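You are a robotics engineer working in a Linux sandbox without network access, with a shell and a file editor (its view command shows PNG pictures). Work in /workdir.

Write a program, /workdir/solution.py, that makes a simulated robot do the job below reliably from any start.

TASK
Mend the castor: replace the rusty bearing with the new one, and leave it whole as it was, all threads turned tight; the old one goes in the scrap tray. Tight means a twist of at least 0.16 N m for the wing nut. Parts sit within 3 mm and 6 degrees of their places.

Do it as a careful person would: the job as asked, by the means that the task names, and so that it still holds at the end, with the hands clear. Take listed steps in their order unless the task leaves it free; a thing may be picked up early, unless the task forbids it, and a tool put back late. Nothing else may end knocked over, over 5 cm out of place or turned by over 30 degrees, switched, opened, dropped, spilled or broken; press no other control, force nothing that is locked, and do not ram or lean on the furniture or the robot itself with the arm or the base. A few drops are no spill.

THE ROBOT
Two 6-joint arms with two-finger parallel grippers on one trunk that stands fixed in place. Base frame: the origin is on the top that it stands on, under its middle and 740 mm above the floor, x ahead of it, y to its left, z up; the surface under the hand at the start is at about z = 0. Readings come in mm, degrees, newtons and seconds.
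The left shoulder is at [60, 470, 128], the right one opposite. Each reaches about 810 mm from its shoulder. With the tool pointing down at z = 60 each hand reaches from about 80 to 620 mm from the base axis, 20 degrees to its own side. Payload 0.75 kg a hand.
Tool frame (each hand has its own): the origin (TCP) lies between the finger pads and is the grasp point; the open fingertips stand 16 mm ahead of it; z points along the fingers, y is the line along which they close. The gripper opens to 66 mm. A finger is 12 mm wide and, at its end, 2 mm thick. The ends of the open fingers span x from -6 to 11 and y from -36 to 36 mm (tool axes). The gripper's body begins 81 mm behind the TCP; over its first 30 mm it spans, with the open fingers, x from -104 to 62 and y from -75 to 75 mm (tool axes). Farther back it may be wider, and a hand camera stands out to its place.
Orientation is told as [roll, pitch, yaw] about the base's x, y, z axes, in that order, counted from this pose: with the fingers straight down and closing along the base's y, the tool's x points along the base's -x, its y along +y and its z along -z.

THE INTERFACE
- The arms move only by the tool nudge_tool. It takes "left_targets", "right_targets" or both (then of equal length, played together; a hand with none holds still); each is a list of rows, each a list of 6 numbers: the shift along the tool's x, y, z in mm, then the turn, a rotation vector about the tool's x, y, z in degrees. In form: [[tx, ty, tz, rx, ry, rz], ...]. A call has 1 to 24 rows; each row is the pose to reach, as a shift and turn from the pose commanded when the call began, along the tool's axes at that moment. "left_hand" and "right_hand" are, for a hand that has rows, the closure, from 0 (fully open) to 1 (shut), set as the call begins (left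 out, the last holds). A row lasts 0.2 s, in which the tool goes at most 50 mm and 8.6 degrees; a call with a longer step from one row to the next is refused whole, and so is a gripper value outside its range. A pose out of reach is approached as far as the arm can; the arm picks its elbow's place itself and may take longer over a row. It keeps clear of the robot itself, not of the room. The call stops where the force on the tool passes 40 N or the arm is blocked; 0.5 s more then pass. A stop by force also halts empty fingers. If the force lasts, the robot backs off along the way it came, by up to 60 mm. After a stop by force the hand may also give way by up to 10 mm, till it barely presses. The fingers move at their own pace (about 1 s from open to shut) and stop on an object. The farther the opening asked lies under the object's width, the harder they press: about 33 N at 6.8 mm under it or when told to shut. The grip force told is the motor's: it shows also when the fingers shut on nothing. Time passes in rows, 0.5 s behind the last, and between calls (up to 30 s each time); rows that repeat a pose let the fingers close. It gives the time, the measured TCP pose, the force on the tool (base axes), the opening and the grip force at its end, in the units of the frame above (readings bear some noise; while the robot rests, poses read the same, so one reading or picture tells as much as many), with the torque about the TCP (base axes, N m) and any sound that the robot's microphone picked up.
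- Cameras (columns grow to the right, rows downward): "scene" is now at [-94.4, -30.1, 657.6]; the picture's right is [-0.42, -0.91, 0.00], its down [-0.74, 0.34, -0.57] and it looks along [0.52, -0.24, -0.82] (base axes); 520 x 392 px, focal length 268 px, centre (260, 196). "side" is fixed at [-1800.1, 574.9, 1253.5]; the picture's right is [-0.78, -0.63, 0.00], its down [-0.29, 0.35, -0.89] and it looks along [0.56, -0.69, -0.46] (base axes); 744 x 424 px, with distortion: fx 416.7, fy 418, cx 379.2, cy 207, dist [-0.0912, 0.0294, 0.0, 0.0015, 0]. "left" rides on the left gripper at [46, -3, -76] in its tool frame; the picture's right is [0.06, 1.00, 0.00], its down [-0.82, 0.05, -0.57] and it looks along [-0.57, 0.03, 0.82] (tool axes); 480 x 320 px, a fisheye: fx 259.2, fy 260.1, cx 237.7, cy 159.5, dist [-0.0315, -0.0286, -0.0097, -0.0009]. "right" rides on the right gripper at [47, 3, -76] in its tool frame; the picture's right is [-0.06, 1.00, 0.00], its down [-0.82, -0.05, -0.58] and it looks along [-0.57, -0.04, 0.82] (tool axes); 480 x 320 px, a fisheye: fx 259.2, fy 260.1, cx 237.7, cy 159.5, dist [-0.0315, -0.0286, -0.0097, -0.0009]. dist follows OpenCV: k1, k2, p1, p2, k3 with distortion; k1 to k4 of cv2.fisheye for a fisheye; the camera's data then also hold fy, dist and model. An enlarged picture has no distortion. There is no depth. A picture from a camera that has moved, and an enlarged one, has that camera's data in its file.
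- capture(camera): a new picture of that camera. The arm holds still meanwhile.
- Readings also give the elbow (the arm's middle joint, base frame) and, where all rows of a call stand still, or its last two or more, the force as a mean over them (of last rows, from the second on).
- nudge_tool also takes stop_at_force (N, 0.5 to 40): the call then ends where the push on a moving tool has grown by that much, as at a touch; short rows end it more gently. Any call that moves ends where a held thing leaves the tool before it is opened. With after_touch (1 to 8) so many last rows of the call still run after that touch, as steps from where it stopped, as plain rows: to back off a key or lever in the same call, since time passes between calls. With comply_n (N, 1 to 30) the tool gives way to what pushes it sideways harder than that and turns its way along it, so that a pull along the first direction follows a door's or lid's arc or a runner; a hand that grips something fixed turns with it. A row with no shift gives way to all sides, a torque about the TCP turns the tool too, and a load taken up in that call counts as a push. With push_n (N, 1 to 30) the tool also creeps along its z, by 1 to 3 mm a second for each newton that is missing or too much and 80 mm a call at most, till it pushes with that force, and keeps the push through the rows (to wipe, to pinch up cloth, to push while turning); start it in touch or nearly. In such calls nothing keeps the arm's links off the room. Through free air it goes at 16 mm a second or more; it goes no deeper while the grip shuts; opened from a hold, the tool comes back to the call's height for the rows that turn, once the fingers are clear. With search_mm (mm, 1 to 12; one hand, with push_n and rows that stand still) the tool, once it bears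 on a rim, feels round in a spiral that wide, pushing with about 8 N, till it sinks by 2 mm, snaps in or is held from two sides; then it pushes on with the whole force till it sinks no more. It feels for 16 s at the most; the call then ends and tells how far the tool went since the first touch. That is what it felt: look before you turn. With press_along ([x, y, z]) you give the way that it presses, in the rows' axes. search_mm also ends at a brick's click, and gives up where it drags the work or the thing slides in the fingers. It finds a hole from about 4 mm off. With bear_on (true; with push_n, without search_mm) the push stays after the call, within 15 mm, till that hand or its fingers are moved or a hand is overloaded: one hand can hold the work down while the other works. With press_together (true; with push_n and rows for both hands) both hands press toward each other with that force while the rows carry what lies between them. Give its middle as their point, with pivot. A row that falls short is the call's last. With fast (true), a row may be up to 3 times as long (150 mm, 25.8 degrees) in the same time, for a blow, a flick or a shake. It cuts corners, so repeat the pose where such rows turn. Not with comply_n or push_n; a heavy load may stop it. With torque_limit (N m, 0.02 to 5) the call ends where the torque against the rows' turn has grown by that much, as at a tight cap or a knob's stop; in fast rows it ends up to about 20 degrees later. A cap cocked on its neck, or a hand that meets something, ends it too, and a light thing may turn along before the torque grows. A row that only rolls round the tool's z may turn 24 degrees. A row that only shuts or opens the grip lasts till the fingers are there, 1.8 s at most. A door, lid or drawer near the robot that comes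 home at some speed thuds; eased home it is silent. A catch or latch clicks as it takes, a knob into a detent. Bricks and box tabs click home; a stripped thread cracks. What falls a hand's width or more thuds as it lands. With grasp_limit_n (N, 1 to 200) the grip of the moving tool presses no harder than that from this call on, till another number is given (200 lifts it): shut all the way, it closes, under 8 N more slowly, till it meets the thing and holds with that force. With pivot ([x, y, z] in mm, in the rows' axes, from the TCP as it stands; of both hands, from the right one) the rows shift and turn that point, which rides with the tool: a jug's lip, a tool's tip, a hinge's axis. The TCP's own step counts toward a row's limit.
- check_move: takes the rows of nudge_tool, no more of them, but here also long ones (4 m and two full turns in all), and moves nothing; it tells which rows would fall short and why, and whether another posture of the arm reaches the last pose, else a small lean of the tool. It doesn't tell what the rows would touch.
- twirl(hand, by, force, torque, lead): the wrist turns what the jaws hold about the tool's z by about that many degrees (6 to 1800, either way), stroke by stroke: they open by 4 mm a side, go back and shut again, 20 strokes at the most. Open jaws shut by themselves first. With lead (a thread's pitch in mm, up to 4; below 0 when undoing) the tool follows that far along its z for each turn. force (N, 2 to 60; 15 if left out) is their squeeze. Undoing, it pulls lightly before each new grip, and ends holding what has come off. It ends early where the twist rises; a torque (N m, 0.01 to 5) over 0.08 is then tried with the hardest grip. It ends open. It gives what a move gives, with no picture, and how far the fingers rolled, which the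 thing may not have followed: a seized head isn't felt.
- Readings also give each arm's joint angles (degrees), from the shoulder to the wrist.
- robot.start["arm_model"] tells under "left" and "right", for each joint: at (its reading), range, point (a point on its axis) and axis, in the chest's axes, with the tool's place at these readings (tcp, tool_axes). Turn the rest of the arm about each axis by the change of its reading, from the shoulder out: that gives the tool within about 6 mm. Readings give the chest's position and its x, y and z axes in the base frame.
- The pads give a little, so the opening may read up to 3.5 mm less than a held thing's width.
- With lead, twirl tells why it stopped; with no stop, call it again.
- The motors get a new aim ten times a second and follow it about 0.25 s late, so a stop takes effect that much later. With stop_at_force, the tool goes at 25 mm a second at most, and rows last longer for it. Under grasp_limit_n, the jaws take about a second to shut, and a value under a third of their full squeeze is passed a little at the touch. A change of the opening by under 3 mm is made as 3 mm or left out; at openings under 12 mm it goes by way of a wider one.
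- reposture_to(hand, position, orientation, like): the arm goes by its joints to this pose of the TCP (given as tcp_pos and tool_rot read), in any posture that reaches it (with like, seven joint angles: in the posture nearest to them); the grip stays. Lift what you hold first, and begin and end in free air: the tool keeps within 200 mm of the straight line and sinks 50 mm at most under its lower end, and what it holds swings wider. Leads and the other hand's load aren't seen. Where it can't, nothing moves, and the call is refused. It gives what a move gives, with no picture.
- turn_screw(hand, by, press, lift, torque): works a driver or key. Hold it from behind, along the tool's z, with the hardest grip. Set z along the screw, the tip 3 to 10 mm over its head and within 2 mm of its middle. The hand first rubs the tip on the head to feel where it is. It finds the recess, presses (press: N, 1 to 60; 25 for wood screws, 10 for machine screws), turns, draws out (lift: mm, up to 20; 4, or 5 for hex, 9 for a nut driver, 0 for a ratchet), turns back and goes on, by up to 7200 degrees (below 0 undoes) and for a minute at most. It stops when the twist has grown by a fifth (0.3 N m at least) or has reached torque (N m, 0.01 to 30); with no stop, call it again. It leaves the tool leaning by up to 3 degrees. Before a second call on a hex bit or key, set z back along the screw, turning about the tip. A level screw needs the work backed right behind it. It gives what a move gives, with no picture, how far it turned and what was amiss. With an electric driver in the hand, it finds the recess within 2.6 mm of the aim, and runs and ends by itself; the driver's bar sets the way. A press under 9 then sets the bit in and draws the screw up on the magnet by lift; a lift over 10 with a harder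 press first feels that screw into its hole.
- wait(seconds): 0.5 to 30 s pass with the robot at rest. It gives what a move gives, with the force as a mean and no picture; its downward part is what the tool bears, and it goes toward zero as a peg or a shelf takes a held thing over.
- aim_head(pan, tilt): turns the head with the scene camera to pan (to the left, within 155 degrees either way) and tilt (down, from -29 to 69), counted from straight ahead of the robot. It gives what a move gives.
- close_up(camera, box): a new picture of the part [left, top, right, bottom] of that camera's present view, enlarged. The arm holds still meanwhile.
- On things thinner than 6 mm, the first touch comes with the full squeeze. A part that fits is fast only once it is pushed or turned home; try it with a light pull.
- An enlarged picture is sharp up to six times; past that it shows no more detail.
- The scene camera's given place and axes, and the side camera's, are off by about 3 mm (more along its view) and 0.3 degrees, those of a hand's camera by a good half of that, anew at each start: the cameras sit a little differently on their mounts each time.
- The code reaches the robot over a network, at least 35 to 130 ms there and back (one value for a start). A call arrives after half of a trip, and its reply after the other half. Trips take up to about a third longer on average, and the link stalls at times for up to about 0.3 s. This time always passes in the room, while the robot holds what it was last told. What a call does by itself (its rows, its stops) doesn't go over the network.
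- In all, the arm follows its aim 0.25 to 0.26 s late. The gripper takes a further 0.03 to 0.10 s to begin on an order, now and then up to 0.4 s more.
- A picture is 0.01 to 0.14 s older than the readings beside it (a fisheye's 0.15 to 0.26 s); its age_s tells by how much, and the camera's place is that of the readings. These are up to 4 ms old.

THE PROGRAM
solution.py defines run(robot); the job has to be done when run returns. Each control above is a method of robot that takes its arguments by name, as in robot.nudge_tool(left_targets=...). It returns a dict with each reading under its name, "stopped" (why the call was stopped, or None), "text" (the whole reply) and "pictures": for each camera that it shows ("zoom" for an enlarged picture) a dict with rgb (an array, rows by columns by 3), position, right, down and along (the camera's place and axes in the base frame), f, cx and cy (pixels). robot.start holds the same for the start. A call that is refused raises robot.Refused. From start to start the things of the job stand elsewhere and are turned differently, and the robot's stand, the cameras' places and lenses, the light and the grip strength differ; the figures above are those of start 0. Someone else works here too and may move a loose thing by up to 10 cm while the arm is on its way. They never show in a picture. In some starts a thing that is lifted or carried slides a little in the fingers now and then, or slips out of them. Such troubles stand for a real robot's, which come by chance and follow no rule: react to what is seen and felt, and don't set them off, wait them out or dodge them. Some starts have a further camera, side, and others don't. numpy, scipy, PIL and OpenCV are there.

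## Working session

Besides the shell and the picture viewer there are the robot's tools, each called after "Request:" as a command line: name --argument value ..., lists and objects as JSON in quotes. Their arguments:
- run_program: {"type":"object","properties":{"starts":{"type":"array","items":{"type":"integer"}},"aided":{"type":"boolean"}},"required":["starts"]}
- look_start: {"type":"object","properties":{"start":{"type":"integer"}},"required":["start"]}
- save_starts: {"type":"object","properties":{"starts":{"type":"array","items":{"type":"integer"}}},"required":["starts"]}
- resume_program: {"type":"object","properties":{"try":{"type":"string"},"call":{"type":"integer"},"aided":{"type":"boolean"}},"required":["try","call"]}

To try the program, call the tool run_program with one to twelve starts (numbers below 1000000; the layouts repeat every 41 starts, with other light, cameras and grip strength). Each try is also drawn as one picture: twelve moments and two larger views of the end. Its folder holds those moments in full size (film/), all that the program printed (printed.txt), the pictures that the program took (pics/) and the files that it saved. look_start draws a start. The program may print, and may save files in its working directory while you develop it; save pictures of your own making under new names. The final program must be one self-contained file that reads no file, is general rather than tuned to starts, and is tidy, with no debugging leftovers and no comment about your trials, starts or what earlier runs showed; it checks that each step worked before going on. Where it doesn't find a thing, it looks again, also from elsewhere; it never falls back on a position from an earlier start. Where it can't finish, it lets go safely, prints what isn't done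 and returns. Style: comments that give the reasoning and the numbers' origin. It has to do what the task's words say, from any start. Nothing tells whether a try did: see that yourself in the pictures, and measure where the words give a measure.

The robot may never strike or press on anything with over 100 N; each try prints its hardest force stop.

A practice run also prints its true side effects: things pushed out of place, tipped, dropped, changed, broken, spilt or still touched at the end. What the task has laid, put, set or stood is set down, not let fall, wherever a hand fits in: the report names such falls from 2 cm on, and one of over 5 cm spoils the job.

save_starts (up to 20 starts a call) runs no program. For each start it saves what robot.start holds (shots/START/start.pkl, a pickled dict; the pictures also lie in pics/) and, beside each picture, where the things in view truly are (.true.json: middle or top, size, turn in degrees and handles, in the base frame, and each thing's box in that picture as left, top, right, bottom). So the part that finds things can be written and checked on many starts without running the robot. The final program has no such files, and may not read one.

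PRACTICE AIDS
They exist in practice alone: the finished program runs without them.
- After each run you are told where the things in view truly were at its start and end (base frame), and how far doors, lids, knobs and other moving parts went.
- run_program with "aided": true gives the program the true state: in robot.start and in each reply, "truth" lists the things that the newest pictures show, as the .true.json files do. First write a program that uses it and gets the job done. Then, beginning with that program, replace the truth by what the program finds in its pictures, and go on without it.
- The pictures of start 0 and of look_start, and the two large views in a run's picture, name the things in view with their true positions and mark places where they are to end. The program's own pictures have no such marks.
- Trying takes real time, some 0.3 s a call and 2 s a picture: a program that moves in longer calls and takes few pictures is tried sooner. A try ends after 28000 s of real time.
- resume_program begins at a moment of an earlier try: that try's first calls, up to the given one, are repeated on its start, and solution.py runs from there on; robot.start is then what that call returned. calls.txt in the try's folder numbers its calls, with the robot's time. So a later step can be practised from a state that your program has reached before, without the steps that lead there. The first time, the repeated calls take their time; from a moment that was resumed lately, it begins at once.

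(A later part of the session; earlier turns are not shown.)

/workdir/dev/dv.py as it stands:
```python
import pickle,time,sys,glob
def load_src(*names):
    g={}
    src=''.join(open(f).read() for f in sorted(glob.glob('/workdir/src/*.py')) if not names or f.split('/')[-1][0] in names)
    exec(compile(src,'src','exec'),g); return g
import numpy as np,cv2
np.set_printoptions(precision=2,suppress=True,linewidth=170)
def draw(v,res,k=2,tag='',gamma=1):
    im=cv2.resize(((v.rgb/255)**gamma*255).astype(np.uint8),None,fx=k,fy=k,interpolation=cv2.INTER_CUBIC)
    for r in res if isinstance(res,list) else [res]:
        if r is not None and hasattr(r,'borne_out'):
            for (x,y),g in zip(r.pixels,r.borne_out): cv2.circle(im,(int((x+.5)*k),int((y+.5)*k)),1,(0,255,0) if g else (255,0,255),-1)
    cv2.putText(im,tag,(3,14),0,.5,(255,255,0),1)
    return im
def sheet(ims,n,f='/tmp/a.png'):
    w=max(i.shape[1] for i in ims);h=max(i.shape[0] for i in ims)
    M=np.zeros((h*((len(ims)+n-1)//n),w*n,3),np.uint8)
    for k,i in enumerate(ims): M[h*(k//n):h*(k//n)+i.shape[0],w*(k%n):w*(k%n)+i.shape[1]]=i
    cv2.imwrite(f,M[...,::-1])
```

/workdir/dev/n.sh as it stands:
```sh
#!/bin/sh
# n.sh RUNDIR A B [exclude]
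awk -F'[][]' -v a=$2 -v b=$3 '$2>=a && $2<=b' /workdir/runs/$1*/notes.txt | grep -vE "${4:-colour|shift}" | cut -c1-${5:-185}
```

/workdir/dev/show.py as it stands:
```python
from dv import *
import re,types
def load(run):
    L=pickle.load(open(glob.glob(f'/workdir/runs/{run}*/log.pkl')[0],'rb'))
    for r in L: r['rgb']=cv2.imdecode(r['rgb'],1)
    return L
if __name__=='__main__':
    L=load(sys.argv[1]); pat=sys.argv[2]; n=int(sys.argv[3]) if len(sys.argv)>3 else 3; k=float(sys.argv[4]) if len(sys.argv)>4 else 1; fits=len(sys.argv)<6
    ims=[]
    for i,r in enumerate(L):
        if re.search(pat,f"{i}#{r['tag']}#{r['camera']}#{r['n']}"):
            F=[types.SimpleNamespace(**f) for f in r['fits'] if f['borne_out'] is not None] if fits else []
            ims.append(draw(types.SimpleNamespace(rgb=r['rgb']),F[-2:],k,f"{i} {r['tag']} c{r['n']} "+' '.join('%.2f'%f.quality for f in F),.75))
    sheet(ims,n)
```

```bash
cd /workdir; grep -E "STEP|MISHAP" runs/076_start223/notes.txt | cut -c1-130;  grep -vE "colour" runs/077_start227/notes.txt | cut -c1-190 | head -110
```

```text
[292] == STEP rusty bearing lost -> in the scrap tray t 458 cpu 1
[297] == STEP rusty bearing lying -> in the scrap tray t 465 cpu 1
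[309] == STEP rusty bearing held -> in the scrap tray t 484 cpu 1
[354] == STEP new bearing held -> on the castor t 565 cpu 1
[355]     l swing<travel 11 tip [229.5 -22.8 200.9] F [  5. -14.   4.] Tz -0.11 gap 49.60 j7 -3 
[356]     l swing<travel 12 tip [356.9  71.7 247.2] F [ 4. -5. -2.] Tz 0.12 gap 49.60 j7 -3 
[357]     l trim<reach 4 tip [358.7  69.9 247.2] F [ 8. -9.  4.] Tz -0.01 gap 49.60 j7 -3 
[358]   fit 0 check_load<check_grip new bearing q 0.90 moved [ 4.6  3.7 -0.1 -0.2 -0.  -0. ] p [358.1  70.4 245. ] tilt 1.2 TRUE [356.0, 78.0, 250.0] 245.00 -98.00 1
[358]   fit 0 sight<put_on Turned q 0.65 moved [-0.3 -1.1 -0.  -0.   0.1 -0. ] p [351.4  62.5  -0. ] tilt 0.1
[358]   fit 0 sight<put_on Turned q 0.65 moved [-0.2 -1.2 -0.   0.1  0.2 -0. ] p [351.2  62.8  -0. ] tilt 0.2
[358]   fit 0 sight<put_on Turned q 0.65 moved [ 0.  -0.  -0.   0.1  0.  -0. ] p [351.2  62.9  -0. ] tilt 0.3
[358]   fit 0 sight<put_on Turned q 0.66 moved [-0.1 -1.5 -0.1  0.5  0.3 -0. ] p [350.9  63.6  -0.1] tilt 0.6
[358]   fit 0 sight<put_on Turned q 0.66 moved [ 0.  -0.1 -0.   0.1  0.  -0. ] p [350.9  63.7  -0.1] tilt 0.7
[358]   shift l [  1.1 -16.6  -0.8] [ 1.  -5.2 -0. ]
[359]     l line<reach 6 tip [352.1  63.5 225. ] F [ 4. -6.  4.] Tz -0.10 gap 49.60 j7 -3 
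[360]     l trim<reach 4 tip [352.6  63.9 219.7] F [ 6. -4.  2.] Tz -0.12 gap 49.60 j7 -2 
[361]     l trim<reach 4 tip [352.4  63.7 220.1] F [-7.  9. -6.] Tz -0.03 gap 49.60 j7 -2 
[362]     l trim<reach 4 tip [352.2  61.8 220.7] F [-1.  0. -0.] Tz 0.01 gap 49.60 j7 -2 
[363]   fit 1 check_load<check_grip new bearing q 0.94 moved [ 0.1  0.2 -0.3  0.  -0.   0. ] p [351.7  62.5 218.2] tilt 1.1 TRUE [349.0, 68.0, 223.0] 218.00 -99.00 1
[363]   fit 1 sight<poise Turned q 0.59 moved [ 0.2  0.7 -0.  -0.   0.  -0. ] p [352.   64.2  -0. ] tilt 0.1
[363]   fit 1 sight<poise Turned q 0.63 moved [ 0.4  0.5 -0.   0.2  0.3 -0. ] p [351.5  64.8  -0. ] tilt 0.4
[363]   fit 1 sight<poise Turned q 0.64 moved [ 0.  -0.  -0.   0.   0.1  0. ] p [351.3  64.9  -0. ] tilt 0.5
[363]   fit 1 sight<poise Turned q 0.63 moved [ 0.4  0.5 -0.   0.2  0.4 -0. ] p [351.2  64.8  -0. ] tilt 0.5
[363]   fit 1 sight<poise Turned q 0.63 moved [ 0. -0. -0.  0.  0.  0.] p [351.1  64.8  -0. ] tilt 0.5
[363]   shift l [  0.8 -17.3  -0.8] [ 1.  -5.3 -0.1]
[364]     l trim<reach 4 tip [353.5  62.2 220.4] F [-0.  0. -1.] Tz -0.01 gap 49.60 j7 -2 
[365]     l trim<reach 4 tip [351.4  63.7 220.3] F [-5.  7. -6.] Tz -0.09 gap 49.60 j7 -2 
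[366]     l trim<reach 4 tip [352.2  63.8 220.5] F [-4.  6. -4.] Tz -0.01 gap 49.60 j7 -2 
[367]     l trim<reach 4 tip [351.6  62.1 221. ] F [-5.  7. -5.] Tz 0.02 gap 49.60 j7 -2 
[368]   fit 2 check_load<check_grip new bearing q 0.93 moved [-0.3 -0.2  0.1 -0.  -0.1  0. ] p [350.8  62.6 218.7] tilt 0.9 TRUE [349.0, 69.0, 224.0] 219.00 -99.00 1
[368]   fit 2 sight<poise Turned q 0.62 moved [-0.3 -0.  -0.  -0.2  0.1 -0. ] p [351.5  63.1  -0. ] tilt 0.2
[368]   fit 2 sight<poise Turned q 0.64 moved [-0.3 -0.  -0.  -0.3  0.1 -0. ] p [351.3  63.   -0. ] tilt 0.3
[368]   fit 2 sight<poise Turned q 0.65 moved [ 0.  0. -0. -0.  0. -0.] p [351.2  62.8  -0. ] tilt 0.3
[368]   fit 2 sight<poise Turned q 0.68 moved [ 0.1 -0.4 -0.   0.2  0.7  0. ] p [350.1  64.   -0. ] tilt 0.7
[368]   fit 2 sight<poise Turned q 0.67 moved [ 0.   0.  -0.  -0.   0.1  0. ] p [349.8  64.   -0. ] tilt 0.8
[368]   shift l [ -0.3 -16.6  -0.8] [ 0.8 -6.  -0. ]
[369]     l trim<reach 4 tip [353.   61.4 218.5] F [ 6. -6.  4.] Tz 0.03 gap 49.60 j7 -3 
[370]     l trim<reach 4 tip [353.1  64.3 218.1] F [-5.  6. -6.] Tz 0.00 gap 49.60 j7 -3 
[371]     l trim<reach 4 tip [352.   63.6 220.6] F [-5.  5. -6.] Tz 0.14 gap 49.60 j7 -3 
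[372]     l trim<reach 4 tip [354.1  63.8 221.8] F [-6.  7. -6.] Tz 0.07 gap 49.60 j7 -3 
[373]   fit 3 check_load<check_grip new bearing q 0.94 moved [ 0.5  0.1 -0.3  0.   0.  -0. ] p [353.9  64.4 219.1] tilt 1.9 TRUE [352.0, 71.0, 224.0] 219.00 -98.00 1
[373]   fit 3 sight<poise Turned q 0.68 moved [ 0.3 -0.1 -0.  -0.   0.  -0. ] p [352.2  63.5  -0. ] tilt 0.0
[373]   shift l [ -0.6 -16.6  -0.8] [ 0.8 -6.  -0. ]
[374]     l trim<reach 4 tip [354.2  63.1 222. ] F [-0.  0.  0.] Tz 0.01 gap 49.60 j7 -3 
[375]     l trim<reach 4 tip [352.6  62.  221.9] F [ 2. -5.  3.] Tz 0.06 gap 49.60 j7 -3 
[376]     l trim<reach 4 tip [352.7  62.8 218.8] F [ 5. -6.  5.] Tz -0.06 gap 49.60 j7 -3 
[377]     l trim<reach 4 tip [349.9  63.2 220. ] F [-6.  7. -7.] Tz -0.01 gap 49.60 j7 -3 
[378]   fit 4 check_load<check_grip new bearing q 0.95 moved [-0.3 -0.2  0.3  0.  -0.   0. ] p [349.4  63.6 217.6] tilt 1.3 TRUE [349.0, 70.0, 222.0] 217.00 -99.00 1
[378]   fit 4 sight<poise Turned q 0.66 moved [-0.2 -0.4 -0.  -0.2 -0.  -0. ] p [351.7  62.9  -0. ] tilt 0.2
[378]   shift l [ -0.4 -16.4  -0.8] [ 1. -6. -0.]
[378] !! MISHAP the new bearing can't be lined up poise<thread_on<put_on<advance
[379]     l line<reach 4 tip [350.1  64.1 240.8] F [-8. 10. -8.] Tz -0.09 gap 49.60 j7 -3 
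[379] == STEP new bearing held -> on the castor t 599 cpu 2
[380]   fit 5 check_load<check_grip new bearing q 0.94 moved [-0.2 -0.1  0.2  0.   0.1 -0. ] p [349.3  64.5 238.7] tilt 1.4 TRUE [348.0, 71.0, 243.0] 238.00 -99.00 1
[380]   fit 5 sight<put_on Turned q 0.67 moved [ 0.2  0.2 -0.   0.3 -0.   0. ] p [352.2  64.6  -0. ] tilt 0.3
[380]   shift l [ -0.5 -16.1  -0.8] [ 0.7 -6.  -0. ]
[381]     l line<reach 5 tip [352.9  62.7 221.4] F [-2.  2.  1.] Tz -0.10 gap 49.60 j7 -2 
[382]     l trim<reach 4 tip [352.6  63.2 221. ] F [-2.  1.  1.] Tz 0.05 gap 49.60 j7 -2 
[383]   fit 6 check_load<check_grip new bearing q 0.90 moved [ 0.1  0.1 -0.3 -0.1 -0.  -0. ] p [351.9  63.8 218.6] tilt 0.1 TRUE [351.0, 70.0, 223.0] 218.00 -98.00 1
[383]   fit 6 sight<poise Turned q 0.65 moved [-0.3  0.1 -0.  -0.1 -0.1 -0. ] p [351.8  63.5  -0. ] tilt 0.1
[383]   shift l [ -0.1 -16.3  -0.8] [ 0.8 -5.9 -0. ]
[384]     l line<thread_on 7 tip [352.8  63.3 211.2] F [  7. -10.   8.] Tz 0.11 gap 49.60 j7 -3 
[385] STOP stopped in row 2 (left hand): it sank and bears again, or is held from two sides; the commanded pose is now the measured one
[385]     l press<thread_on 2 tip [353.1  63.  203.5] F [-3.  4. -4.] Tz -0.05 gap 49.60 j7 -4 14
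[386] STOP stopped in row 1 (left hand): the force on the tool changed by as much as was asked; the commanded pose now lies on the row's line, as far along as the tool got
[386]     l relax<thread_on 1 tip [353.1  63.  203.5] F [-3.  4. -4.] Tz -0.03 gap 49.60 j7 -4 
[387]   fit 7 check_load<check_grip new bearing q 0.89 moved [ 0.  -0.   0.1  1.1  0.8  0. ] p [352.4  63.5 201.1] tilt 1.9 TRUE [351.0, 70.0, 206.0] 201.00 -100.00 1
[387]   fit 7 sight<thread_on Turned q 0.50 moved [ 0.2  0.6 -0.  -0.5 -0.8 -0. ] p [354.3  63.    0. ] tilt 0.9
[387]   fit 7 sight<thread_on Turned q 0.50 moved [ 0.2  0.6 -0.  -0.5 -0.9 -0. ] p [354.4  62.9  -0. ] tilt 1.0
[387]   fit 7 sight<thread_on Turned q 0.50 moved [ 0. -0. -0. -0. -0. -0.] p [354.5  62.9  -0. ] tilt 1.0
[387]   fit 7 sight<thread_on Turned q 0.50 moved [ 0.2  0.6 -0.1 -0.5 -0.9 -0. ] p [354.5  63.   -0.1] tilt 1.0
[387]   fit 7 sight<thread_on Turned q 0.51 moved [ 0. -0. -0. -0. -0. -0.] p [354.5  63.   -0.1] tilt 1.0
[387]   fit 7 sight<thread_on Turned q 0.50 moved [-0. -0. -0. -0. -0. -0.] p [354.5  62.9  -0. ] tilt 1.0
[387]   fit 7 sight<thread_on Turned q 0.60 moved [-3.1 -0.1 -0.  -1.9 -2.   0. ] p [358.9  57.9   0.4] tilt 2.8
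[387]   fit 7 sight<thread_on Turned q 0.61 moved [-0.   0.  -0.  -0.1 -0.1 -0. ] p [359.1  57.6   0.4] tilt 2.9
[387]   shift l [  0.8 -17.8  -1. ] [ 2.8 -3.7 -0.2]
[388]     l press<force_along 14 tip [353.6  62.1 203.1] F [-1.  1.  4.] Tz 0.05 gap 49.60 j7 -4 4
[389]     l press<force_along 14 tip [353.6  62.1 202.9] F [ 1. -1. 14.] Tz 0.05 gap 49.60 j7 -4 10
[390]     l press<force_along 14 tip [353.8  62.2 201.3] F [-2.  3. 19.] Tz 0.12 gap 49.60 j7 -4 16
[391]     l press<force_along 14 tip [353.8  62.1 198. ] F [-2.  2. 19.] Tz 0.06 gap 49.60 j7 -4 16
[392]     l press<force_along 14 tip [353.8  62.2 194.4] F [-2.  3. 19.] Tz 0.07 gap 49.60 j7 -4 16
[393]     l press<force_along 14 tip [353.8  62.2 191.3] F [-2.  3. 19.] Tz 0.07 gap 49.60 j7 -5 16
[394]     l press<force_along 14 tip [354.1  62.3 189. ] F [-2.  4. 19.] Tz 0.06 gap 49.60 j7 -5 16
[395]     l press<force_along 14 tip [353.9  62.2 187. ] F [-3.  3. 19.] Tz 0.08 gap 49.60 j7 -5 16
[396]     l press<force_along 14 tip [354.2  62.2 184.6] F [-3.  4. 18.] Tz 0.07 gap 49.60 j7 -5 16
[397]     l press<force_along 14 tip [354.   62.4 182.1] F [-4.  4. 19.] Tz 0.07 gap 49.60 j7 -5 16
[398]     l press<force_along 14 tip [354.1  62.4 180.7] F [-3.  5. 19.] Tz 0.09 gap 49.60 j7 -5 16
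[399]     l press<force_along 14 tip [354.   62.4 179.7] F [-4.  5. 21.] Tz 0.06 gap 49.60 j7 -5 16
[400]     l press<force_along 14 tip [354.1  62.4 178.7] F [-5.  5. 19.] Tz 0.09 gap 49.60 j7 -5 16
[401]     l press<force_along 14 tip [354.2  62.4 177.7] F [-4.  5. 20.] Tz 0.05 gap 49.60 j7 -5 16
[402]     l press<force_along 14 tip [354.   62.3 176.9] F [-4.  6. 19.] Tz 0.07 gap 49.60 j7 -5 16
[403]     l press<put_on 6 tip [353.8  62.3 176.8] F [-5.  6.  7.] Tz 0.05 gap 49.60 j7 -5 3
[404] STOP stopped in row 1 (left hand): the force on the tool changed by as much as was asked; the commanded pose now lies on the row's line, as far along as the tool got
[404]     l relax<put_on 1 tip [353.8  62.3 176.8] F [-2.  1. -4.] Tz -0.07 gap 49.60 j7 -5 
[405]     l open<let_go 1 tip [353.9  62.6 176.7] F [-1.  0.  0.] Tz -0.02 gap 65.60 j7 -5 
[406]     l line<let_go 7 tip [354.4  63.8 204.9] F [-0.  1. -5.] Tz -0.04 gap 65.60 j7 -4 
[407]   fit 8 sight<gauge Turned q 0.74 moved [-0.3  0.3 -0.  -0.4 -0.2  0. ] p [352.1  63.   -0. ] tilt 0.4
[407]   shift l [  1.3 -18.4  -1. ] [ 3.1 -3.6 -0.2]
[407]   fit 8 gauge<let_go new bearing q 0.91 moved [ 0.4 -0.3  0.4  0.3  0.5  0. ] p [352.2  63.4 174.8] tilt 0.5 TRUE [350.0, 70.0, 181.0] 175.00 -100.00 2
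[407] == STEP new bearing stem -> on the castor t 674 cpu 4
[408]     l line<reach 6 tip [352.   62.7 191.6] F [-9. 13. -6.] Tz -0.08 gap 65.60 j7 -1 
[409]   fit 9 sight<gauge Turned q 0.67 moved [-0.5 -0.2  0.1  0.2  0.4 -0. ] p [350.1  64.2   0.2] tilt 0.5
[409]   shift l [  1.5 -18.1  -1.1] [ 2.9 -4.  -0.1]
[409]   fit 9 gauge<press_home new bearing q 0.97 moved [ 0.7 -0.5  2.4 -0.3  0.1  0. ] p [352.6  63.1 177.2] tilt 0.3 TRUE [350.0, 70.0, 181.0] 175.00 -100.00 2
[409]   shift l [  0.8 -17.5  -1.1] [ 2.9 -4.  -0.1]
[410]     l open<press_home 1 tip [351.8  63.5 191.5] F [-4.  5. -1.] Tz -0.09 gap 33.70 j7 -1 
[411]     l press<force_along 14 tip [353.   61.8 187.2] F [ 6. -7. 13.] Tz -0.02 gap 33.70 j7 -1 8
[412]     l press<force_along 14 tip [352.9  61.9 185.9] F [ 3. -3. 18.] Tz -0.02 gap 33.70 j7 -1 14
[413]     l press<force_along 14 tip [352.8  61.7 154.9] F [ 2. -2. 17.] Tz 0.08 gap 33.70 j7 -1 20
[414]     l press<force_along 8 tip [353.   61.4 139.6] F [ 2. -1. 18.] Tz 0.07 gap 33.70 j7 -1 20
[415]     l press<force_along 6 tip [353.1  61.3 139.2] F [ 0. -1. 25.] Tz 0.09 gap 33.70 j7 -1 20
[416]     l press<force_along 6 tip [353.1  61.3 139.2] F [ 0.  0. 31.] Tz 0.07 gap 33.70 j7 -1 26
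[417]     l press<force_along 6 tip [353.1  61.3 139.1] F [ 1.  1. 34.] Tz 0.04 gap 33.70 j7 -2 28
```

```bash
cd /workdir; grep -E "STEP|MISHAP" runs/073_start225/notes.txt | cut -c1-140 | tail -62; cat dev/m.sh
```

```text
[160] == STEP red bumper held -> aside t 246 cpu 18
[169] == STEP steel sleeve stem -> aside t 260 cpu 18
[184] !! MISHAP the steel sleeve has left the fingers line<reach<draw_off<advance
[187] == STEP steel sleeve lost -> aside t 284 cpu 19
[188] == STEP steel sleeve stem -> aside t 284 cpu 19
[198] == STEP steel sleeve held -> aside t 296 cpu 20
[207] == STEP dust cover stem -> aside t 311 cpu 20
[223] == STEP dust cover held -> aside t 333 cpu 20
[232] == STEP top race stem -> aside t 348 cpu 21
[248] == STEP top race held -> aside t 371 cpu 21
[257] == STEP rusty bearing stem -> in the scrap tray t 386 cpu 21
[278] == STEP rusty bearing held -> in the scrap tray t 425 cpu 22
[290] == STEP rusty bearing lying -> in the scrap tray t 447 cpu 22
[308] == STEP rusty bearing held -> in the scrap tray t 478 cpu 23
[316] == STEP new bearing lying -> on the castor t 491 cpu 23
[331] == STEP new bearing held -> on the castor t 517 cpu 23
[353] == STEP new bearing stem -> on the castor t 560 cpu 24
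[371] == STEP top race lying -> on the castor t 592 cpu 25
[382] == STEP top race held -> on the castor t 609 cpu 25
[397] == STEP dust cover lying -> on the castor t 632 cpu 26
[408] == STEP dust cover held -> on the castor t 649 cpu 26
[439] == STEP steel sleeve lying -> on the castor t 690 cpu 27
[451] == STEP steel sleeve held -> on the castor t 708 cpu 27
[466] == STEP red bumper lying -> on the castor t 731 cpu 28
[479] == STEP red bumper held -> on the castor t 749 cpu 28
[505] == STEP thick washer lying -> on the castor t 784 cpu 29
[518] !! MISHAP the thick washer has left the fingers line<lift<pick_up<advance
[519] == STEP thick washer lost -> on the castor t 805 cpu 29
[524] == STEP thick washer lying -> on the castor t 810 cpu 30
[536] == STEP thick washer held -> on the castor t 827 cpu 30
[558] == STEP wing nut lying -> on the castor t 873 cpu 32
[569] == STEP wing nut held -> on the castor t 890 cpu 32
[579] !! MISHAP the wing nut has left the fingers trim<reach<poise<thread_on
[582] == STEP wing nut lost -> on the castor t 909 cpu 32
[583] !! MISHAP the wing nut isn't on the stem gauge<find_again<advance<persist
[584] == STEP wing nut lost -> on the castor t 916 cpu 35
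[588] == STEP wing nut lying -> on the castor t 916 cpu 38
[597] !! MISHAP the fingers are 25 mm apart on the wing nut take<lift<pick_up<advance
[599] == STEP wing nut lying -> on the castor t 940 cpu 38
[610] !! MISHAP the fingers are 25 mm apart on the wing nut take<lift<pick_up<advance
[612] == STEP wing nut lying -> on the castor t 960 cpu 38
[630] !! MISHAP the wing nut has moved spot_lying<leave_lying<drag<pick_up
[630] == STEP wing nut lying -> on the castor t 988 cpu 44
[646] !! MISHAP the wing nut isn't where it lay spot_lying<leave_lying<tip_up_nut<pick_up
[646] == STEP wing nut lost -> on the castor t 1018 cpu 48
[652] == STEP wing nut lying -> on the castor t 1029 cpu 51
[671] !! MISHAP the wing nut has moved spot_lying<leave_lying<tip_up_nut<pick_up
[671] == STEP wing nut lying -> on the castor t 1063 cpu 56
[678] !! MISHAP the wing nut isn't under the hand pick_up<advance<persist<work
[679] == STEP wing nut lost -> on the castor t 1086 cpu 57
[684] == STEP wing nut lying -> on the castor t 1092 cpu 60
[703] !! MISHAP the wing nut has moved spot_lying<leave_lying<tip_up_nut<pick_up
[703] == STEP wing nut lying -> on the castor t 1124 cpu 65
[721] !! MISHAP the wing nut has moved spot_lying<leave_lying<tip_up_nut<pick_up
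[721] == STEP wing nut lying -> on the castor t 1155 cpu 71
[722] !! MISHAP a pose is out of reach travel<pick_up<advance<persist
[722] == STEP wing nut lying -> on the castor t 1164 cpu 71
[740] !! MISHAP the wing nut has moved spot_lying<leave_lying<tip_up_nut<pick_up
[740] == STEP wing nut lying -> on the castor t 1190 cpu 76
[757] !! MISHAP the wing nut has moved spot_lying<leave_lying<tip_up_nut<pick_up
[757] == STEP wing nut lying -> on the castor t 1219 cpu 81
[769] !! MISHAP stopped in row 3 (right hand): the force on the tool passed its limit at 40 N (the readings are from after the stop); the co
#!/bin/sh
# compact notes: m.sh RUN A B [more exclusions] [lines]
/workdir/dev/n.sh $1 $2 $3 "colour|shift|find_tray|trim<${4:+|$4}" 230 | sed -E 's/Tz [-0-9.]* //; s/moved \[[^]]*\] //; s/ +/ /g; s/\(the readings.*//; s/; the commanded.*//' | cut -c1-150 | head -${5:-60}
```

```bash
cd /workdir; dev/m.sh 073_start225 552 600 'colour' 90 | cut -c1-170
```

```text
[552] STOP stopped in row 1 (left hand): the force on the tool changed by as much as was asked
[552] l relax<thread_on 1 tip [399. 69.3 189.1] F [-7. 8. -5.] gap 33.40 j7 6 
[553] fit 105 check_load<check_grip thick washer q 0.69 p [399. 70.2 185.9] tilt 0.3
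[553] fit 105 sight<thread_on Turned q 0.76 p [398.4 70.2 0. ] tilt 0.4
[554] l press<put_on 6 tip [399.5 68.5 188.8] F [0. 0. 7.] gap 33.40 j7 6 3
[555] STOP stopped in row 1 (left hand): the force on the tool changed by as much as was asked
[555] l relax<put_on 1 tip [398.7 69.8 189.1] F [-8. 10. -6.] gap 33.40 j7 6 
[556] l open<let_go 1 tip [398.5 70.4 189.1] F [-7. 8. -5.] gap 66.00 j7 6 
[557] l line<let_go 7 tip [399.5 68.6 216.8] F [-10. 11. -7.] gap 66.00 j7 6 
[558] fit 106 sight<gauge Turned q 0.84 p [398.2 72.6 0.4] tilt 0.3
[558] fit 106 gauge<let_go thick washer q 0.89 p [397.9 71.5 187. ] tilt 0.3
[558] fit 106 sight<gauge Turned q 0.85 p [397.8 71.9 0. ] tilt 0.1
[558] == STEP wing nut lying -> on the castor t 873 cpu 32
[559] l swing<travel 8 tip [337.8 131.9 228.3] F [ 9. -9. 4.] gap 66.00 j7 7 
[560] l swing<travel 13 tip [257.7 78.1 66.1] F [ 2. -2. 4.] gap 66.00 j7 18 
[561] fit 107 spot_lying<pick_up wing nut q 0.71 p [260.5 75.6 -0.2] tilt 0.7 yaw 133
[562] l line<reach 6 tip [257.9 77.6 32.7] F [ 2. -2. 4.] gap 66.00 j7 19 
[563] fit 108 pick_up<advance wing nut q 0.70 p [260.2 76. 0.2] tilt 0.3 yaw 134
[565] l line<reach 4 tip [256.2 78.5 5.1] F [-0. -2. 4.] gap 66.00 j7 19 
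[568] l take<lift 1 tip [255.6 79.7 4.5] F [-4. 4. 1.] gap 19.80 j7 19 
[569] l line<lift 6 tip [254.9 82. 60.3] F [-1. 0. -6.] gap 19.80 j7 19 
[569] == STEP wing nut held -> on the castor t 890 cpu 32
[570] l swing<travel 12 tip [338.2 140.3 256.3] F [ 2. -4. -4.] gap 19.80 j7 -0 
[571] l swing<travel 10 tip [398.1 72.7 246.1] F [-11. 13. -9.] gap 19.70 j7 -0 
[572] fit 109 check_load<check_grip wing nut q 0.83 p [405.4 65.1 245.1] tilt 12.3 yaw 128
[572] fit 109 sight<put_on Turned q 0.87 p [397.7 72. -0. ] tilt 0.1
[573] l line<reach 5 tip [393.4 80.1 222.5] F [-7. 9. -6.] gap 19.70 j7 0 
[577] fit 110 check_load<check_grip wing nut q 0.70 p [399.1 68.6 216.4] tilt 0.9 yaw 128
[577] fit 110 sight<poise Turned q 0.86 p [398.3 70.3 -0. ] tilt 0.2
[579] STOP stopped in row 4 (left hand): the held thing left the tool
[579] SOUND heard: thud
[580] l open<withdraw 1 tip [391.4 79.9 222. ] F [-5. 6. -4.] gap 66.00 j7 0 
[581] l roll<withdraw 1 tip [391.4 79.9 222.1] F [-4. 5. -4.] gap 66.00 j7 0 
[582] l line<withdraw 4 tip [399. 72. 242.5] F [ 13. -14. 8.] gap 66.00 j7 0 
[582] == STEP wing nut lost -> on the castor t 909 cpu 32
[583] fit 111 sight<gauge Turned q 0.90 p [398.5 69.9 0.2] tilt 0.4
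[583] !! MISHAP the wing nut isn't on the stem gauge<find_again<advance<persist
[584] l swing<travel 18 tip [236.4 380.5 306.6] F [ 3. -0. 5.] gap 66.00 j7 1 
[584] == STEP wing nut lost -> on the castor t 916 cpu 35
[588] fit 114 identify<search_view wing nut q 0.73 p [ 385.9 -157.9 -0.4] tilt 0.9 yaw -22
[588] fit 114 identify<search_view wing nut q 0.73 p [ 385.8 -157.9 -0.4] tilt 0.8 yaw 158
[588] fit 114 identify<search_view wing nut q 0.73 p [ 386. -157.9 -0.5] tilt 1.0 yaw -22
[588] == STEP wing nut lying -> on the castor t 916 cpu 38
[589] r swing<travel 19 tip [ 381.7 -159.9 63.4] F [-7. -8. -0.] gap 65.00 j7 71 
[590] fit 115 spot_lying<pick_up wing nut q 0.88 p [ 391.2 -152.9 4.4] tilt 1.1 yaw -19
[591] r line<reach 6 tip [ 383.5 -155.5 33.7] F [ 0. -1. 4.] gap 65.00 j7 72 
[592] fit 116 pick_up<advance wing nut q 0.68 p [ 385. -157.8 1. ] tilt 0.3 yaw -19
[594] r line<reach 5 tip [ 381.5 -157.2 4.5] F [1. 2. 4.] gap 65.00 j7 70 
[597] r take<lift 1 tip [ 381. -156.8 4.9] F [-4. -4. 1.] gap 25.00 j7 70 
[597] !! MISHAP the fingers are 25 mm apart on the wing nut take<lift<pick_up<advance
[598] r open<withdraw 1 tip [ 381.4 -156.5 4.9] F [-2. -3. 1.] gap 66.00 j7 70 
[599] r line<withdraw 6 tip [ 379.1 -157.3 56.1] F [-1. -1. -6.] gap 66.00 j7 68 
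[599] == STEP wing nut lying -> on the castor t 940 cpu 38
[600] r swing<travel 5 tip [ 381.4 -156.2 66.3] F [ 0. 2. -5.] gap 66.00 j7 68 
```

```bash
cd /workdir; grep -E "^\[57[3-9]\]" runs/073_start225/notes.txt | cut -c1-170; cd dev; python show.py 073_start225 '^(110|111|114|115|116|117|118|119|120|121|122|123)#' 4 0.8
```

```text
[573]     l line<reach 5 tip [393.4  80.1 222.5] F [-7.  9. -6.] Tz -0.11 gap 19.70 j7 0 
[574]     l trim<reach 4 tip [391.6  79.1 221.9] F [-5.  7. -3.] Tz 0.04 gap 19.70 j7 0 
[575]     l trim<reach 4 tip [390.3  79.5 221.2] F [-6.  9. -5.] Tz 0.05 gap 19.70 j7 0 
[576]     l trim<reach 4 tip [392.8  75.5 219.8] F [ 11. -12.   8.] Tz 0.09 gap 19.70 j7 0 
[577]   fit 110 check_load<check_grip wing nut q 0.70 moved [-0.5  0.3 -0.2  0.8  0.3  0. ] p [399.1  68.6 216.4] tilt 0.9 yaw 128
[577]   fit 110 sight<poise Turned q 0.86 moved [ 0.2 -0.7 -0.  -0.2 -0.1  0. ] p [398.3  70.3  -0. ] tilt 0.2
[577]   shift l [ 1.2  4.7 -1.2] [ 3.5  1.6 -0. ]
[578]     l trim<reach 4 tip [389.9  79.  223.8] F [-4.  6. -5.] Tz -0.03 gap 19.70 j7 0 
[579] STOP stopped in row 4 (left hand): the held thing left the tool; the commanded pose is now the measured one
[579] SOUND heard: thud
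[579] !! MISHAP the wing nut has left the fingers trim<reach<poise<thread_on
[579]     l trim<reach 4 tip [391.5  80.1 222. ] F [-2.  3. -1.] Tz 0.01 gap 0.00 j7 0 
```

View /tmp/a.png

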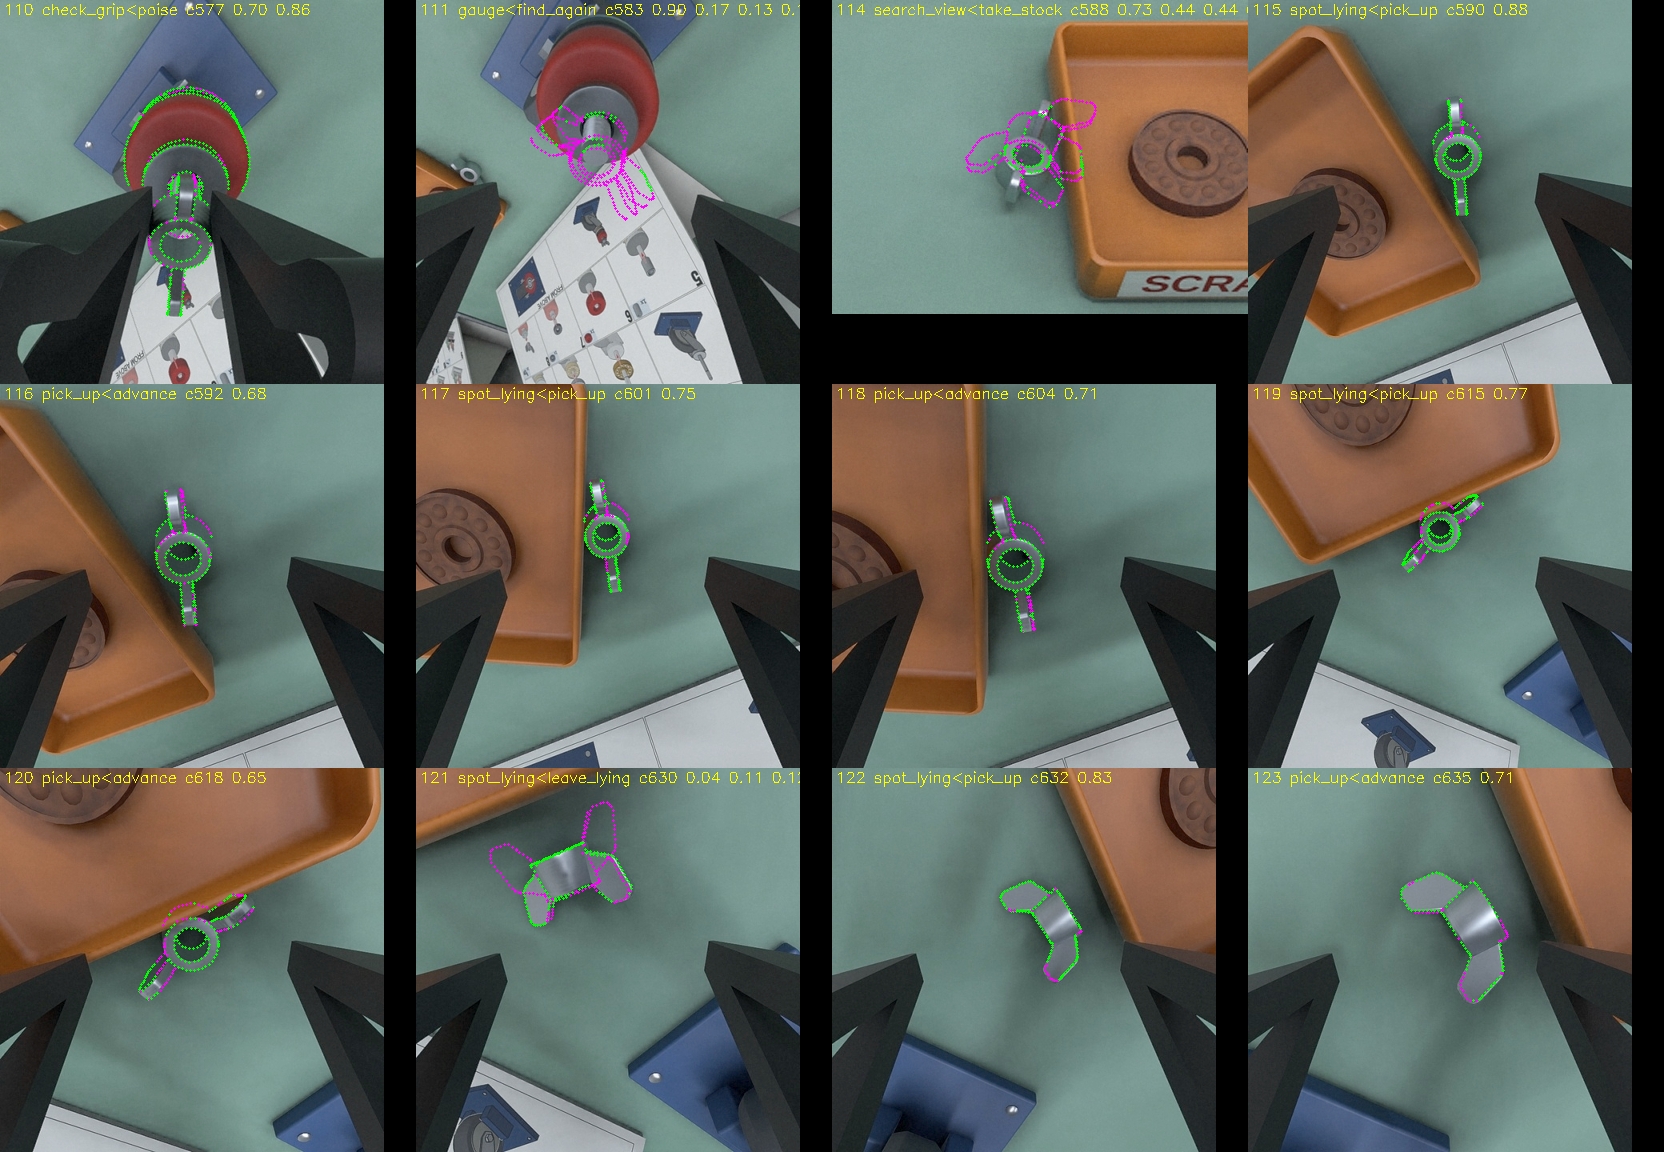

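```bash
cd /workdir; dev/m.sh 073_start225 630 722 'colour|identify' 90 | cut -c1-150; cd dev; python show.py 073_start225 '^(12[2-9]|13[0-9]|14[0-3])#(spot|pick)' 5 0.65
```

```text
[630] fit 121 spot_lying<leave_lying wing nut q 0.04 p [ 396.8 -120.2 -0.8] tilt 0.5 yaw -4
[630] !! MISHAP the wing nut has moved spot_lying<leave_lying<drag<pick_up
[630] == STEP wing nut lying -> on the castor t 988 cpu 44
[631] r swing<travel 22 tip [ 399.3 -128.8 70.4] F [ 7. 9. -2.] gap 66.00 j7 -71 
[632] fit 122 spot_lying<pick_up wing nut q 0.83 p [ 386.6 -150.5 14.4] tilt 90.6 yaw 158
[633] r line<reach 6 tip [ 399.4 -129.2 34.1] F [-1. -4. 3.] gap 66.00 j7 -69 
[635] fit 123 pick_up<advance wing nut q 0.71 p [ 389.4 -151.4 12.1] tilt 89.8 yaw 159
[636] r open<pick_up 1 tip [ 395.4 -129. 29.4] F [-3. -4. 1.] gap 0.00 j7 -69 
[639] r line<reach 4 tip [ 399.8 -128.3 13.4] F [1. 1. 4.] gap 0.00 j7 -70 
[641] r line<tip_up_nut 4 tip [ 392.6 -136. 7.4] F [ 9. 12. -2.] gap 0.00 j7 -70 
[642] r line<tip_up_nut 5 tip [ 391.2 -149.2 17.2] F [ 7. 12. -1.] gap 0.00 j7 -71 
[643] r line<tip_up_nut 5 tip [ 385.7 -161.6 25.4] F [ 8. 10. -3.] gap 0.00 j7 -71 
[644] r line<leave_lying 8 tip [ 383.6 -164.3 84.6] F [-2. -1. -5.] gap 0.00 j7 -74 
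[645] r open<leave_lying 1 tip [ 383.7 -164.3 85.6] F [ 0. 1. -4.] gap 66.00 j7 -74 
[646] fit 124 spot_lying<leave_lying wing nut q 0.31 p [ 380.3 -170.7 -0.1] tilt 0.1 yaw 164
[646] fit 124 spot_lying<leave_lying wing nut q 0.60 p [ 389.3 -183.3 -2.8] tilt 0.4 yaw 154
[646] fit 124 spot_lying<leave_lying wing nut q 0.62 p [ 389.4 -183.4 -2.1] tilt 0.6 yaw 154
[646] !! MISHAP the wing nut isn't where it lay spot_lying<leave_lying<tip_up_nut<pick_up
[646] == STEP wing nut lost -> on the castor t 1018 cpu 48
[647] r swing<travel 21 tip [ 272.1 -349.8 293.7] F [3. 4. 5.] gap 66.00 j7 -8 
[648] r swing<travel 9 tip [ 235.4 -378.9 305.4] F [3. 3. 5.] gap 66.00 j7 4 
[652] == STEP wing nut lying -> on the castor t 1029 cpu 51
[653] l swing<travel 21 tip [421.5 -58. 155.7] F [-9. 15. -3.] gap 66.00 j7 3 
[654] l swing<travel 10 tip [ 393.5 -155.8 69. ] F [-6. 11. 0.] gap 66.00 j7 4 
[655] fit 128 spot_lying<pick_up wing nut q 0.67 p [ 381.2 -171.4 13.4] tilt 84.6 yaw 152
[656] l line<reach 6 tip [ 388.9 -155.1 29.2] F [ 7. -16. -0.] gap 66.00 j7 2 
[658] fit 129 pick_up<advance wing nut q 0.62 p [ 379.9 -171.8 10. ] tilt 83.2 yaw 152
[658] fit 129 pick_up<advance wing nut q 0.71 p [ 380.2 -172.5 9.8] tilt 84.4 yaw 151
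[658] fit 129 pick_up<advance wing nut q 0.72 p [ 380.3 -172.8 9.8] tilt 85.1 yaw 151
[659] l open<pick_up 1 tip [ 385.7 -149.7 30.2] F [ 5. -13. 0.] gap 2.00 j7 2 
[660] l line<reach 2 tip [ 389.2 -152.8 32.1] F [ 9. -19. 0.] gap 2.00 j7 -5 
[663] l line<reach 4 tip [ 393. -157.8 30.5] F [ 0. -1. 8.] gap 2.00 j7 -6 
[664] l line<reach 4 tip [ 393.6 -158.5 30.3] F [ 7. -10. 12.] gap 2.00 j7 -6 
[665] l line<reach 4 tip [ 393.2 -157.8 30. ] F [ 4. -6. 15.] gap 2.00 j7 -5 
[666] l line<tip_up_nut 3 tip [ 393.3 -160.4 29.8] F [-6. 15. 17.] gap 2.00 j7 -3 
[667] l line<tip_up_nut 7 tip [ 392.5 -168.1 29.8] F [-3. 15. 14.] gap 2.20 j7 1 
[668] l line<tip_up_nut 9 tip [ 377.1 -181.2 29.2] F [-3. 16. 9.] gap 2.20 j7 6 
[669] l line<leave_lying 8 tip [ 354.2 -184.3 58.1] F [-11. 23. -3.] gap 2.00 j7 6 
[670] l open<leave_lying 1 tip [ 354.7 -184.8 58.5] F [-5. 13. -1.] gap 66.00 j7 6 
[671] fit 130 spot_lying<leave_lying wing nut q 0.13 p [ 371. -182.8 4.3] tilt 0.2 yaw 150
[671] !! MISHAP the wing nut has moved spot_lying<leave_lying<tip_up_nut<pick_up
[671] == STEP wing nut lying -> on the castor t 1063 cpu 56
[672] l swing<travel 21 tip [326.7 274.5 310.2] F [ 5. -5. 6.] gap 66.00 j7 2 
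[673] l swing<travel 11 tip [236.9 381.9 306.6] F [ 3. -4. 5.] gap 66.00 j7 0 
[674] r swing<travel 20 tip [ 411. -143.3 85.2] F [-6. -7. 0.] gap 66.00 j7 -27 
[675] fit 131 spot_lying<pick_up wing nut q 0.67 p [ 397.7 -154.2 11.7] tilt 76.6 yaw 139
[676] r line<reach 7 tip [ 413. -140.4 37.1] F [2. 1. 4.] gap 66.00 j7 -26 
[678] fit 132 pick_up<advance wing nut q 0.51 p [ 403.6 -151.3 11.1] tilt 75.4 yaw 139
[678] fit 132 pick_up<advance wing nut q 0.53 p [ 403.6 -151.3 11.1] tilt 75.7 yaw 139
[678] fit 132 pick_up<advance wing nut q 0.53 p [ 403.5 -151.3 11.1] tilt 75.9 yaw 139
[678] fit 132 pick_up<advance wing nut q 0.54 p [ 404. -147.1 1.5] tilt 77.0 yaw 139
[678] fit 132 pick_up<advance wing nut q 0.54 p [ 402.7 -151.9 12.3] tilt 74.6 yaw 137
[678] fit 132 pick_up<advance wing nut q 0.54 p [ 402.7 -152. 12.6] tilt 74.4 yaw 136
[678] fit 132 pick_up<advance wing nut q 0.56 p [ 402.7 -152. 12.6] tilt 74.6 yaw 137
[678] fit 132 pick_up<advance wing nut q 0.54 p [ 402.7 -152. 12.7] tilt 74.4 yaw 136
[678] fit 132 pick_up<advance wing nut q 0.50 p [ 403.6 -151.2 10.6] tilt 75.1 yaw 139
[678] fit 132 pick_up<advance wing nut q 0.51 p [ 403.6 -151.3 11.1] tilt 75.5 yaw 139
[678] fit 132 pick_up<advance wing nut q 0.53 p [ 403.6 -151.3 11.1] tilt 75.8 yaw 139
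[678] fit 132 pick_up<advance wing nut q 0.53 p [ 403.6 -151.3 11. ] tilt 75.8 yaw 139
[678] fit 132 pick_up<advance wing nut q 0.53 p [ 403.5 -151.3 11. ] tilt 75.8 yaw 139
[678] !! MISHAP the wing nut isn't under the hand pick_up<advance<persist<work
[679] r line<withdraw 4 tip [ 408. -145.3 52.5] F [-0. -1. -6.] gap 66.00 j7 -27 
[679] == STEP wing nut lost -> on the castor t 1086 cpu 57
[680] r swing<travel 20 tip [ 236.2 -380.2 308.9] F [3. 2. 6.] gap 66.00 j7 3 
[684] == STEP wing nut lying -> on the castor t 1092 cpu 60
[685] r swing<travel 20 tip [361.3 -70.7 136.2] F [ -8. -14. -4.] gap 66.00 j7 106 
[686] r swing<travel 11 tip [ 417. -132.7 66.7] F [10. 12. 0.] gap 66.00 j7 101 
[687] fit 136 spot_lying<pick_up wing nut q 0.68 p [ 397.7 -154.1 11.8] tilt 89.6 yaw 136
[688] r line<reach 6 tip [ 420.3 -135.3 34.5] F [2. 2. 3.] gap 66.00 j7 104 
[690] fit 137 pick_up<advance wing nut q 0.65 p [ 400.3 -149.9 11.8] tilt 90.0 yaw 136
[691] r open<pick_up 1 tip [ 418.7 -135.1 31.1] F [-2. -4. 2.] gap 0.00 j7 104 
[692] r line<reach 2 tip [ 417.3 -132.9 31.1] F [10. 11. -2.] gap 0.00 j7 99 
[695] r line<reach 4 tip [ 418.4 -132.1 14.2] F [ 0. -2. 3.] gap 0.00 j7 100 
[698] r line<tip_up_nut 4 tip [ 410. -140. 10.6] F [ 9. 10. -1.] gap 0.00 j7 101 
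[699] r line<tip_up_nut 5 tip [ 401.5 -149.8 16.9] F [10. 9. -1.] gap 0.00 j7 101 
[700] r line<tip_up_nut 5 tip [ 392.7 -158.4 24.5] F [ 9. 10. -2.] gap 0.00 j7 102 
[701] r line<leave_lying 8 tip [ 389.4 -160.8 81.9] F [ 0. -1. -6.] gap 0.00 j7 99 
[702] r open<leave_lying 1 tip [ 389.8 -158.9 84.3] F [ 4. 5. -2.] gap 65.80 j7 99 
[703] fit 138 spot_lying<leave_lying wing nut q 0.19 p [ 387.1 -163.2 -0.4] tilt 0.3 yaw 139
[703] !! MISHAP the wing nut has moved spot_lying<leave_lying<tip_up_nut<pick_up
[703] == STEP wing nut lying -> on the castor t 1124 cpu 65
[704] r swing<travel 18 tip [ 394.6 -150.8 69.8] F [ 7. 10. -0.] gap 65.80 j7 35 
[705] fit 139 spot_lying<pick_up wing nut q 0.77 p [ 378.5 -174.1 11.1] tilt 90.2 yaw 137
[706] r line<reach 6 tip [ 398.4 -152.4 34.5] F [1. 1. 4.] gap 65.80 j7 36 
[708] fit 140 pick_up<advance wing nut q 0.68 p [ 380.3 -169.2 11.2] tilt 90.4 yaw 138
[709] r open<pick_up 1 tip [ 395.3 -152.7 30. ] F [-0. 0. 3.] gap 0.00 j7 36 
[713] r line<reach 4 tip [ 399.9 -152.1 12.3] F [2. 2. 4.] gap 0.00 j7 37 
[716] r line<tip_up_nut 3 tip [ 386.8 -158.5 8.7] F [ 7. 8. -1.] gap 0.00 j7 36 
[717] r line<tip_up_nut 5 tip [ 378. -166.2 15.7] F [ 8. 9. -3.] gap 0.00 j7 35 
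[718] r line<tip_up_nut 5 tip [ 369.3 -174.6 23.9] F [ 6. 8. -4.] gap 0.00 j7 35 
```

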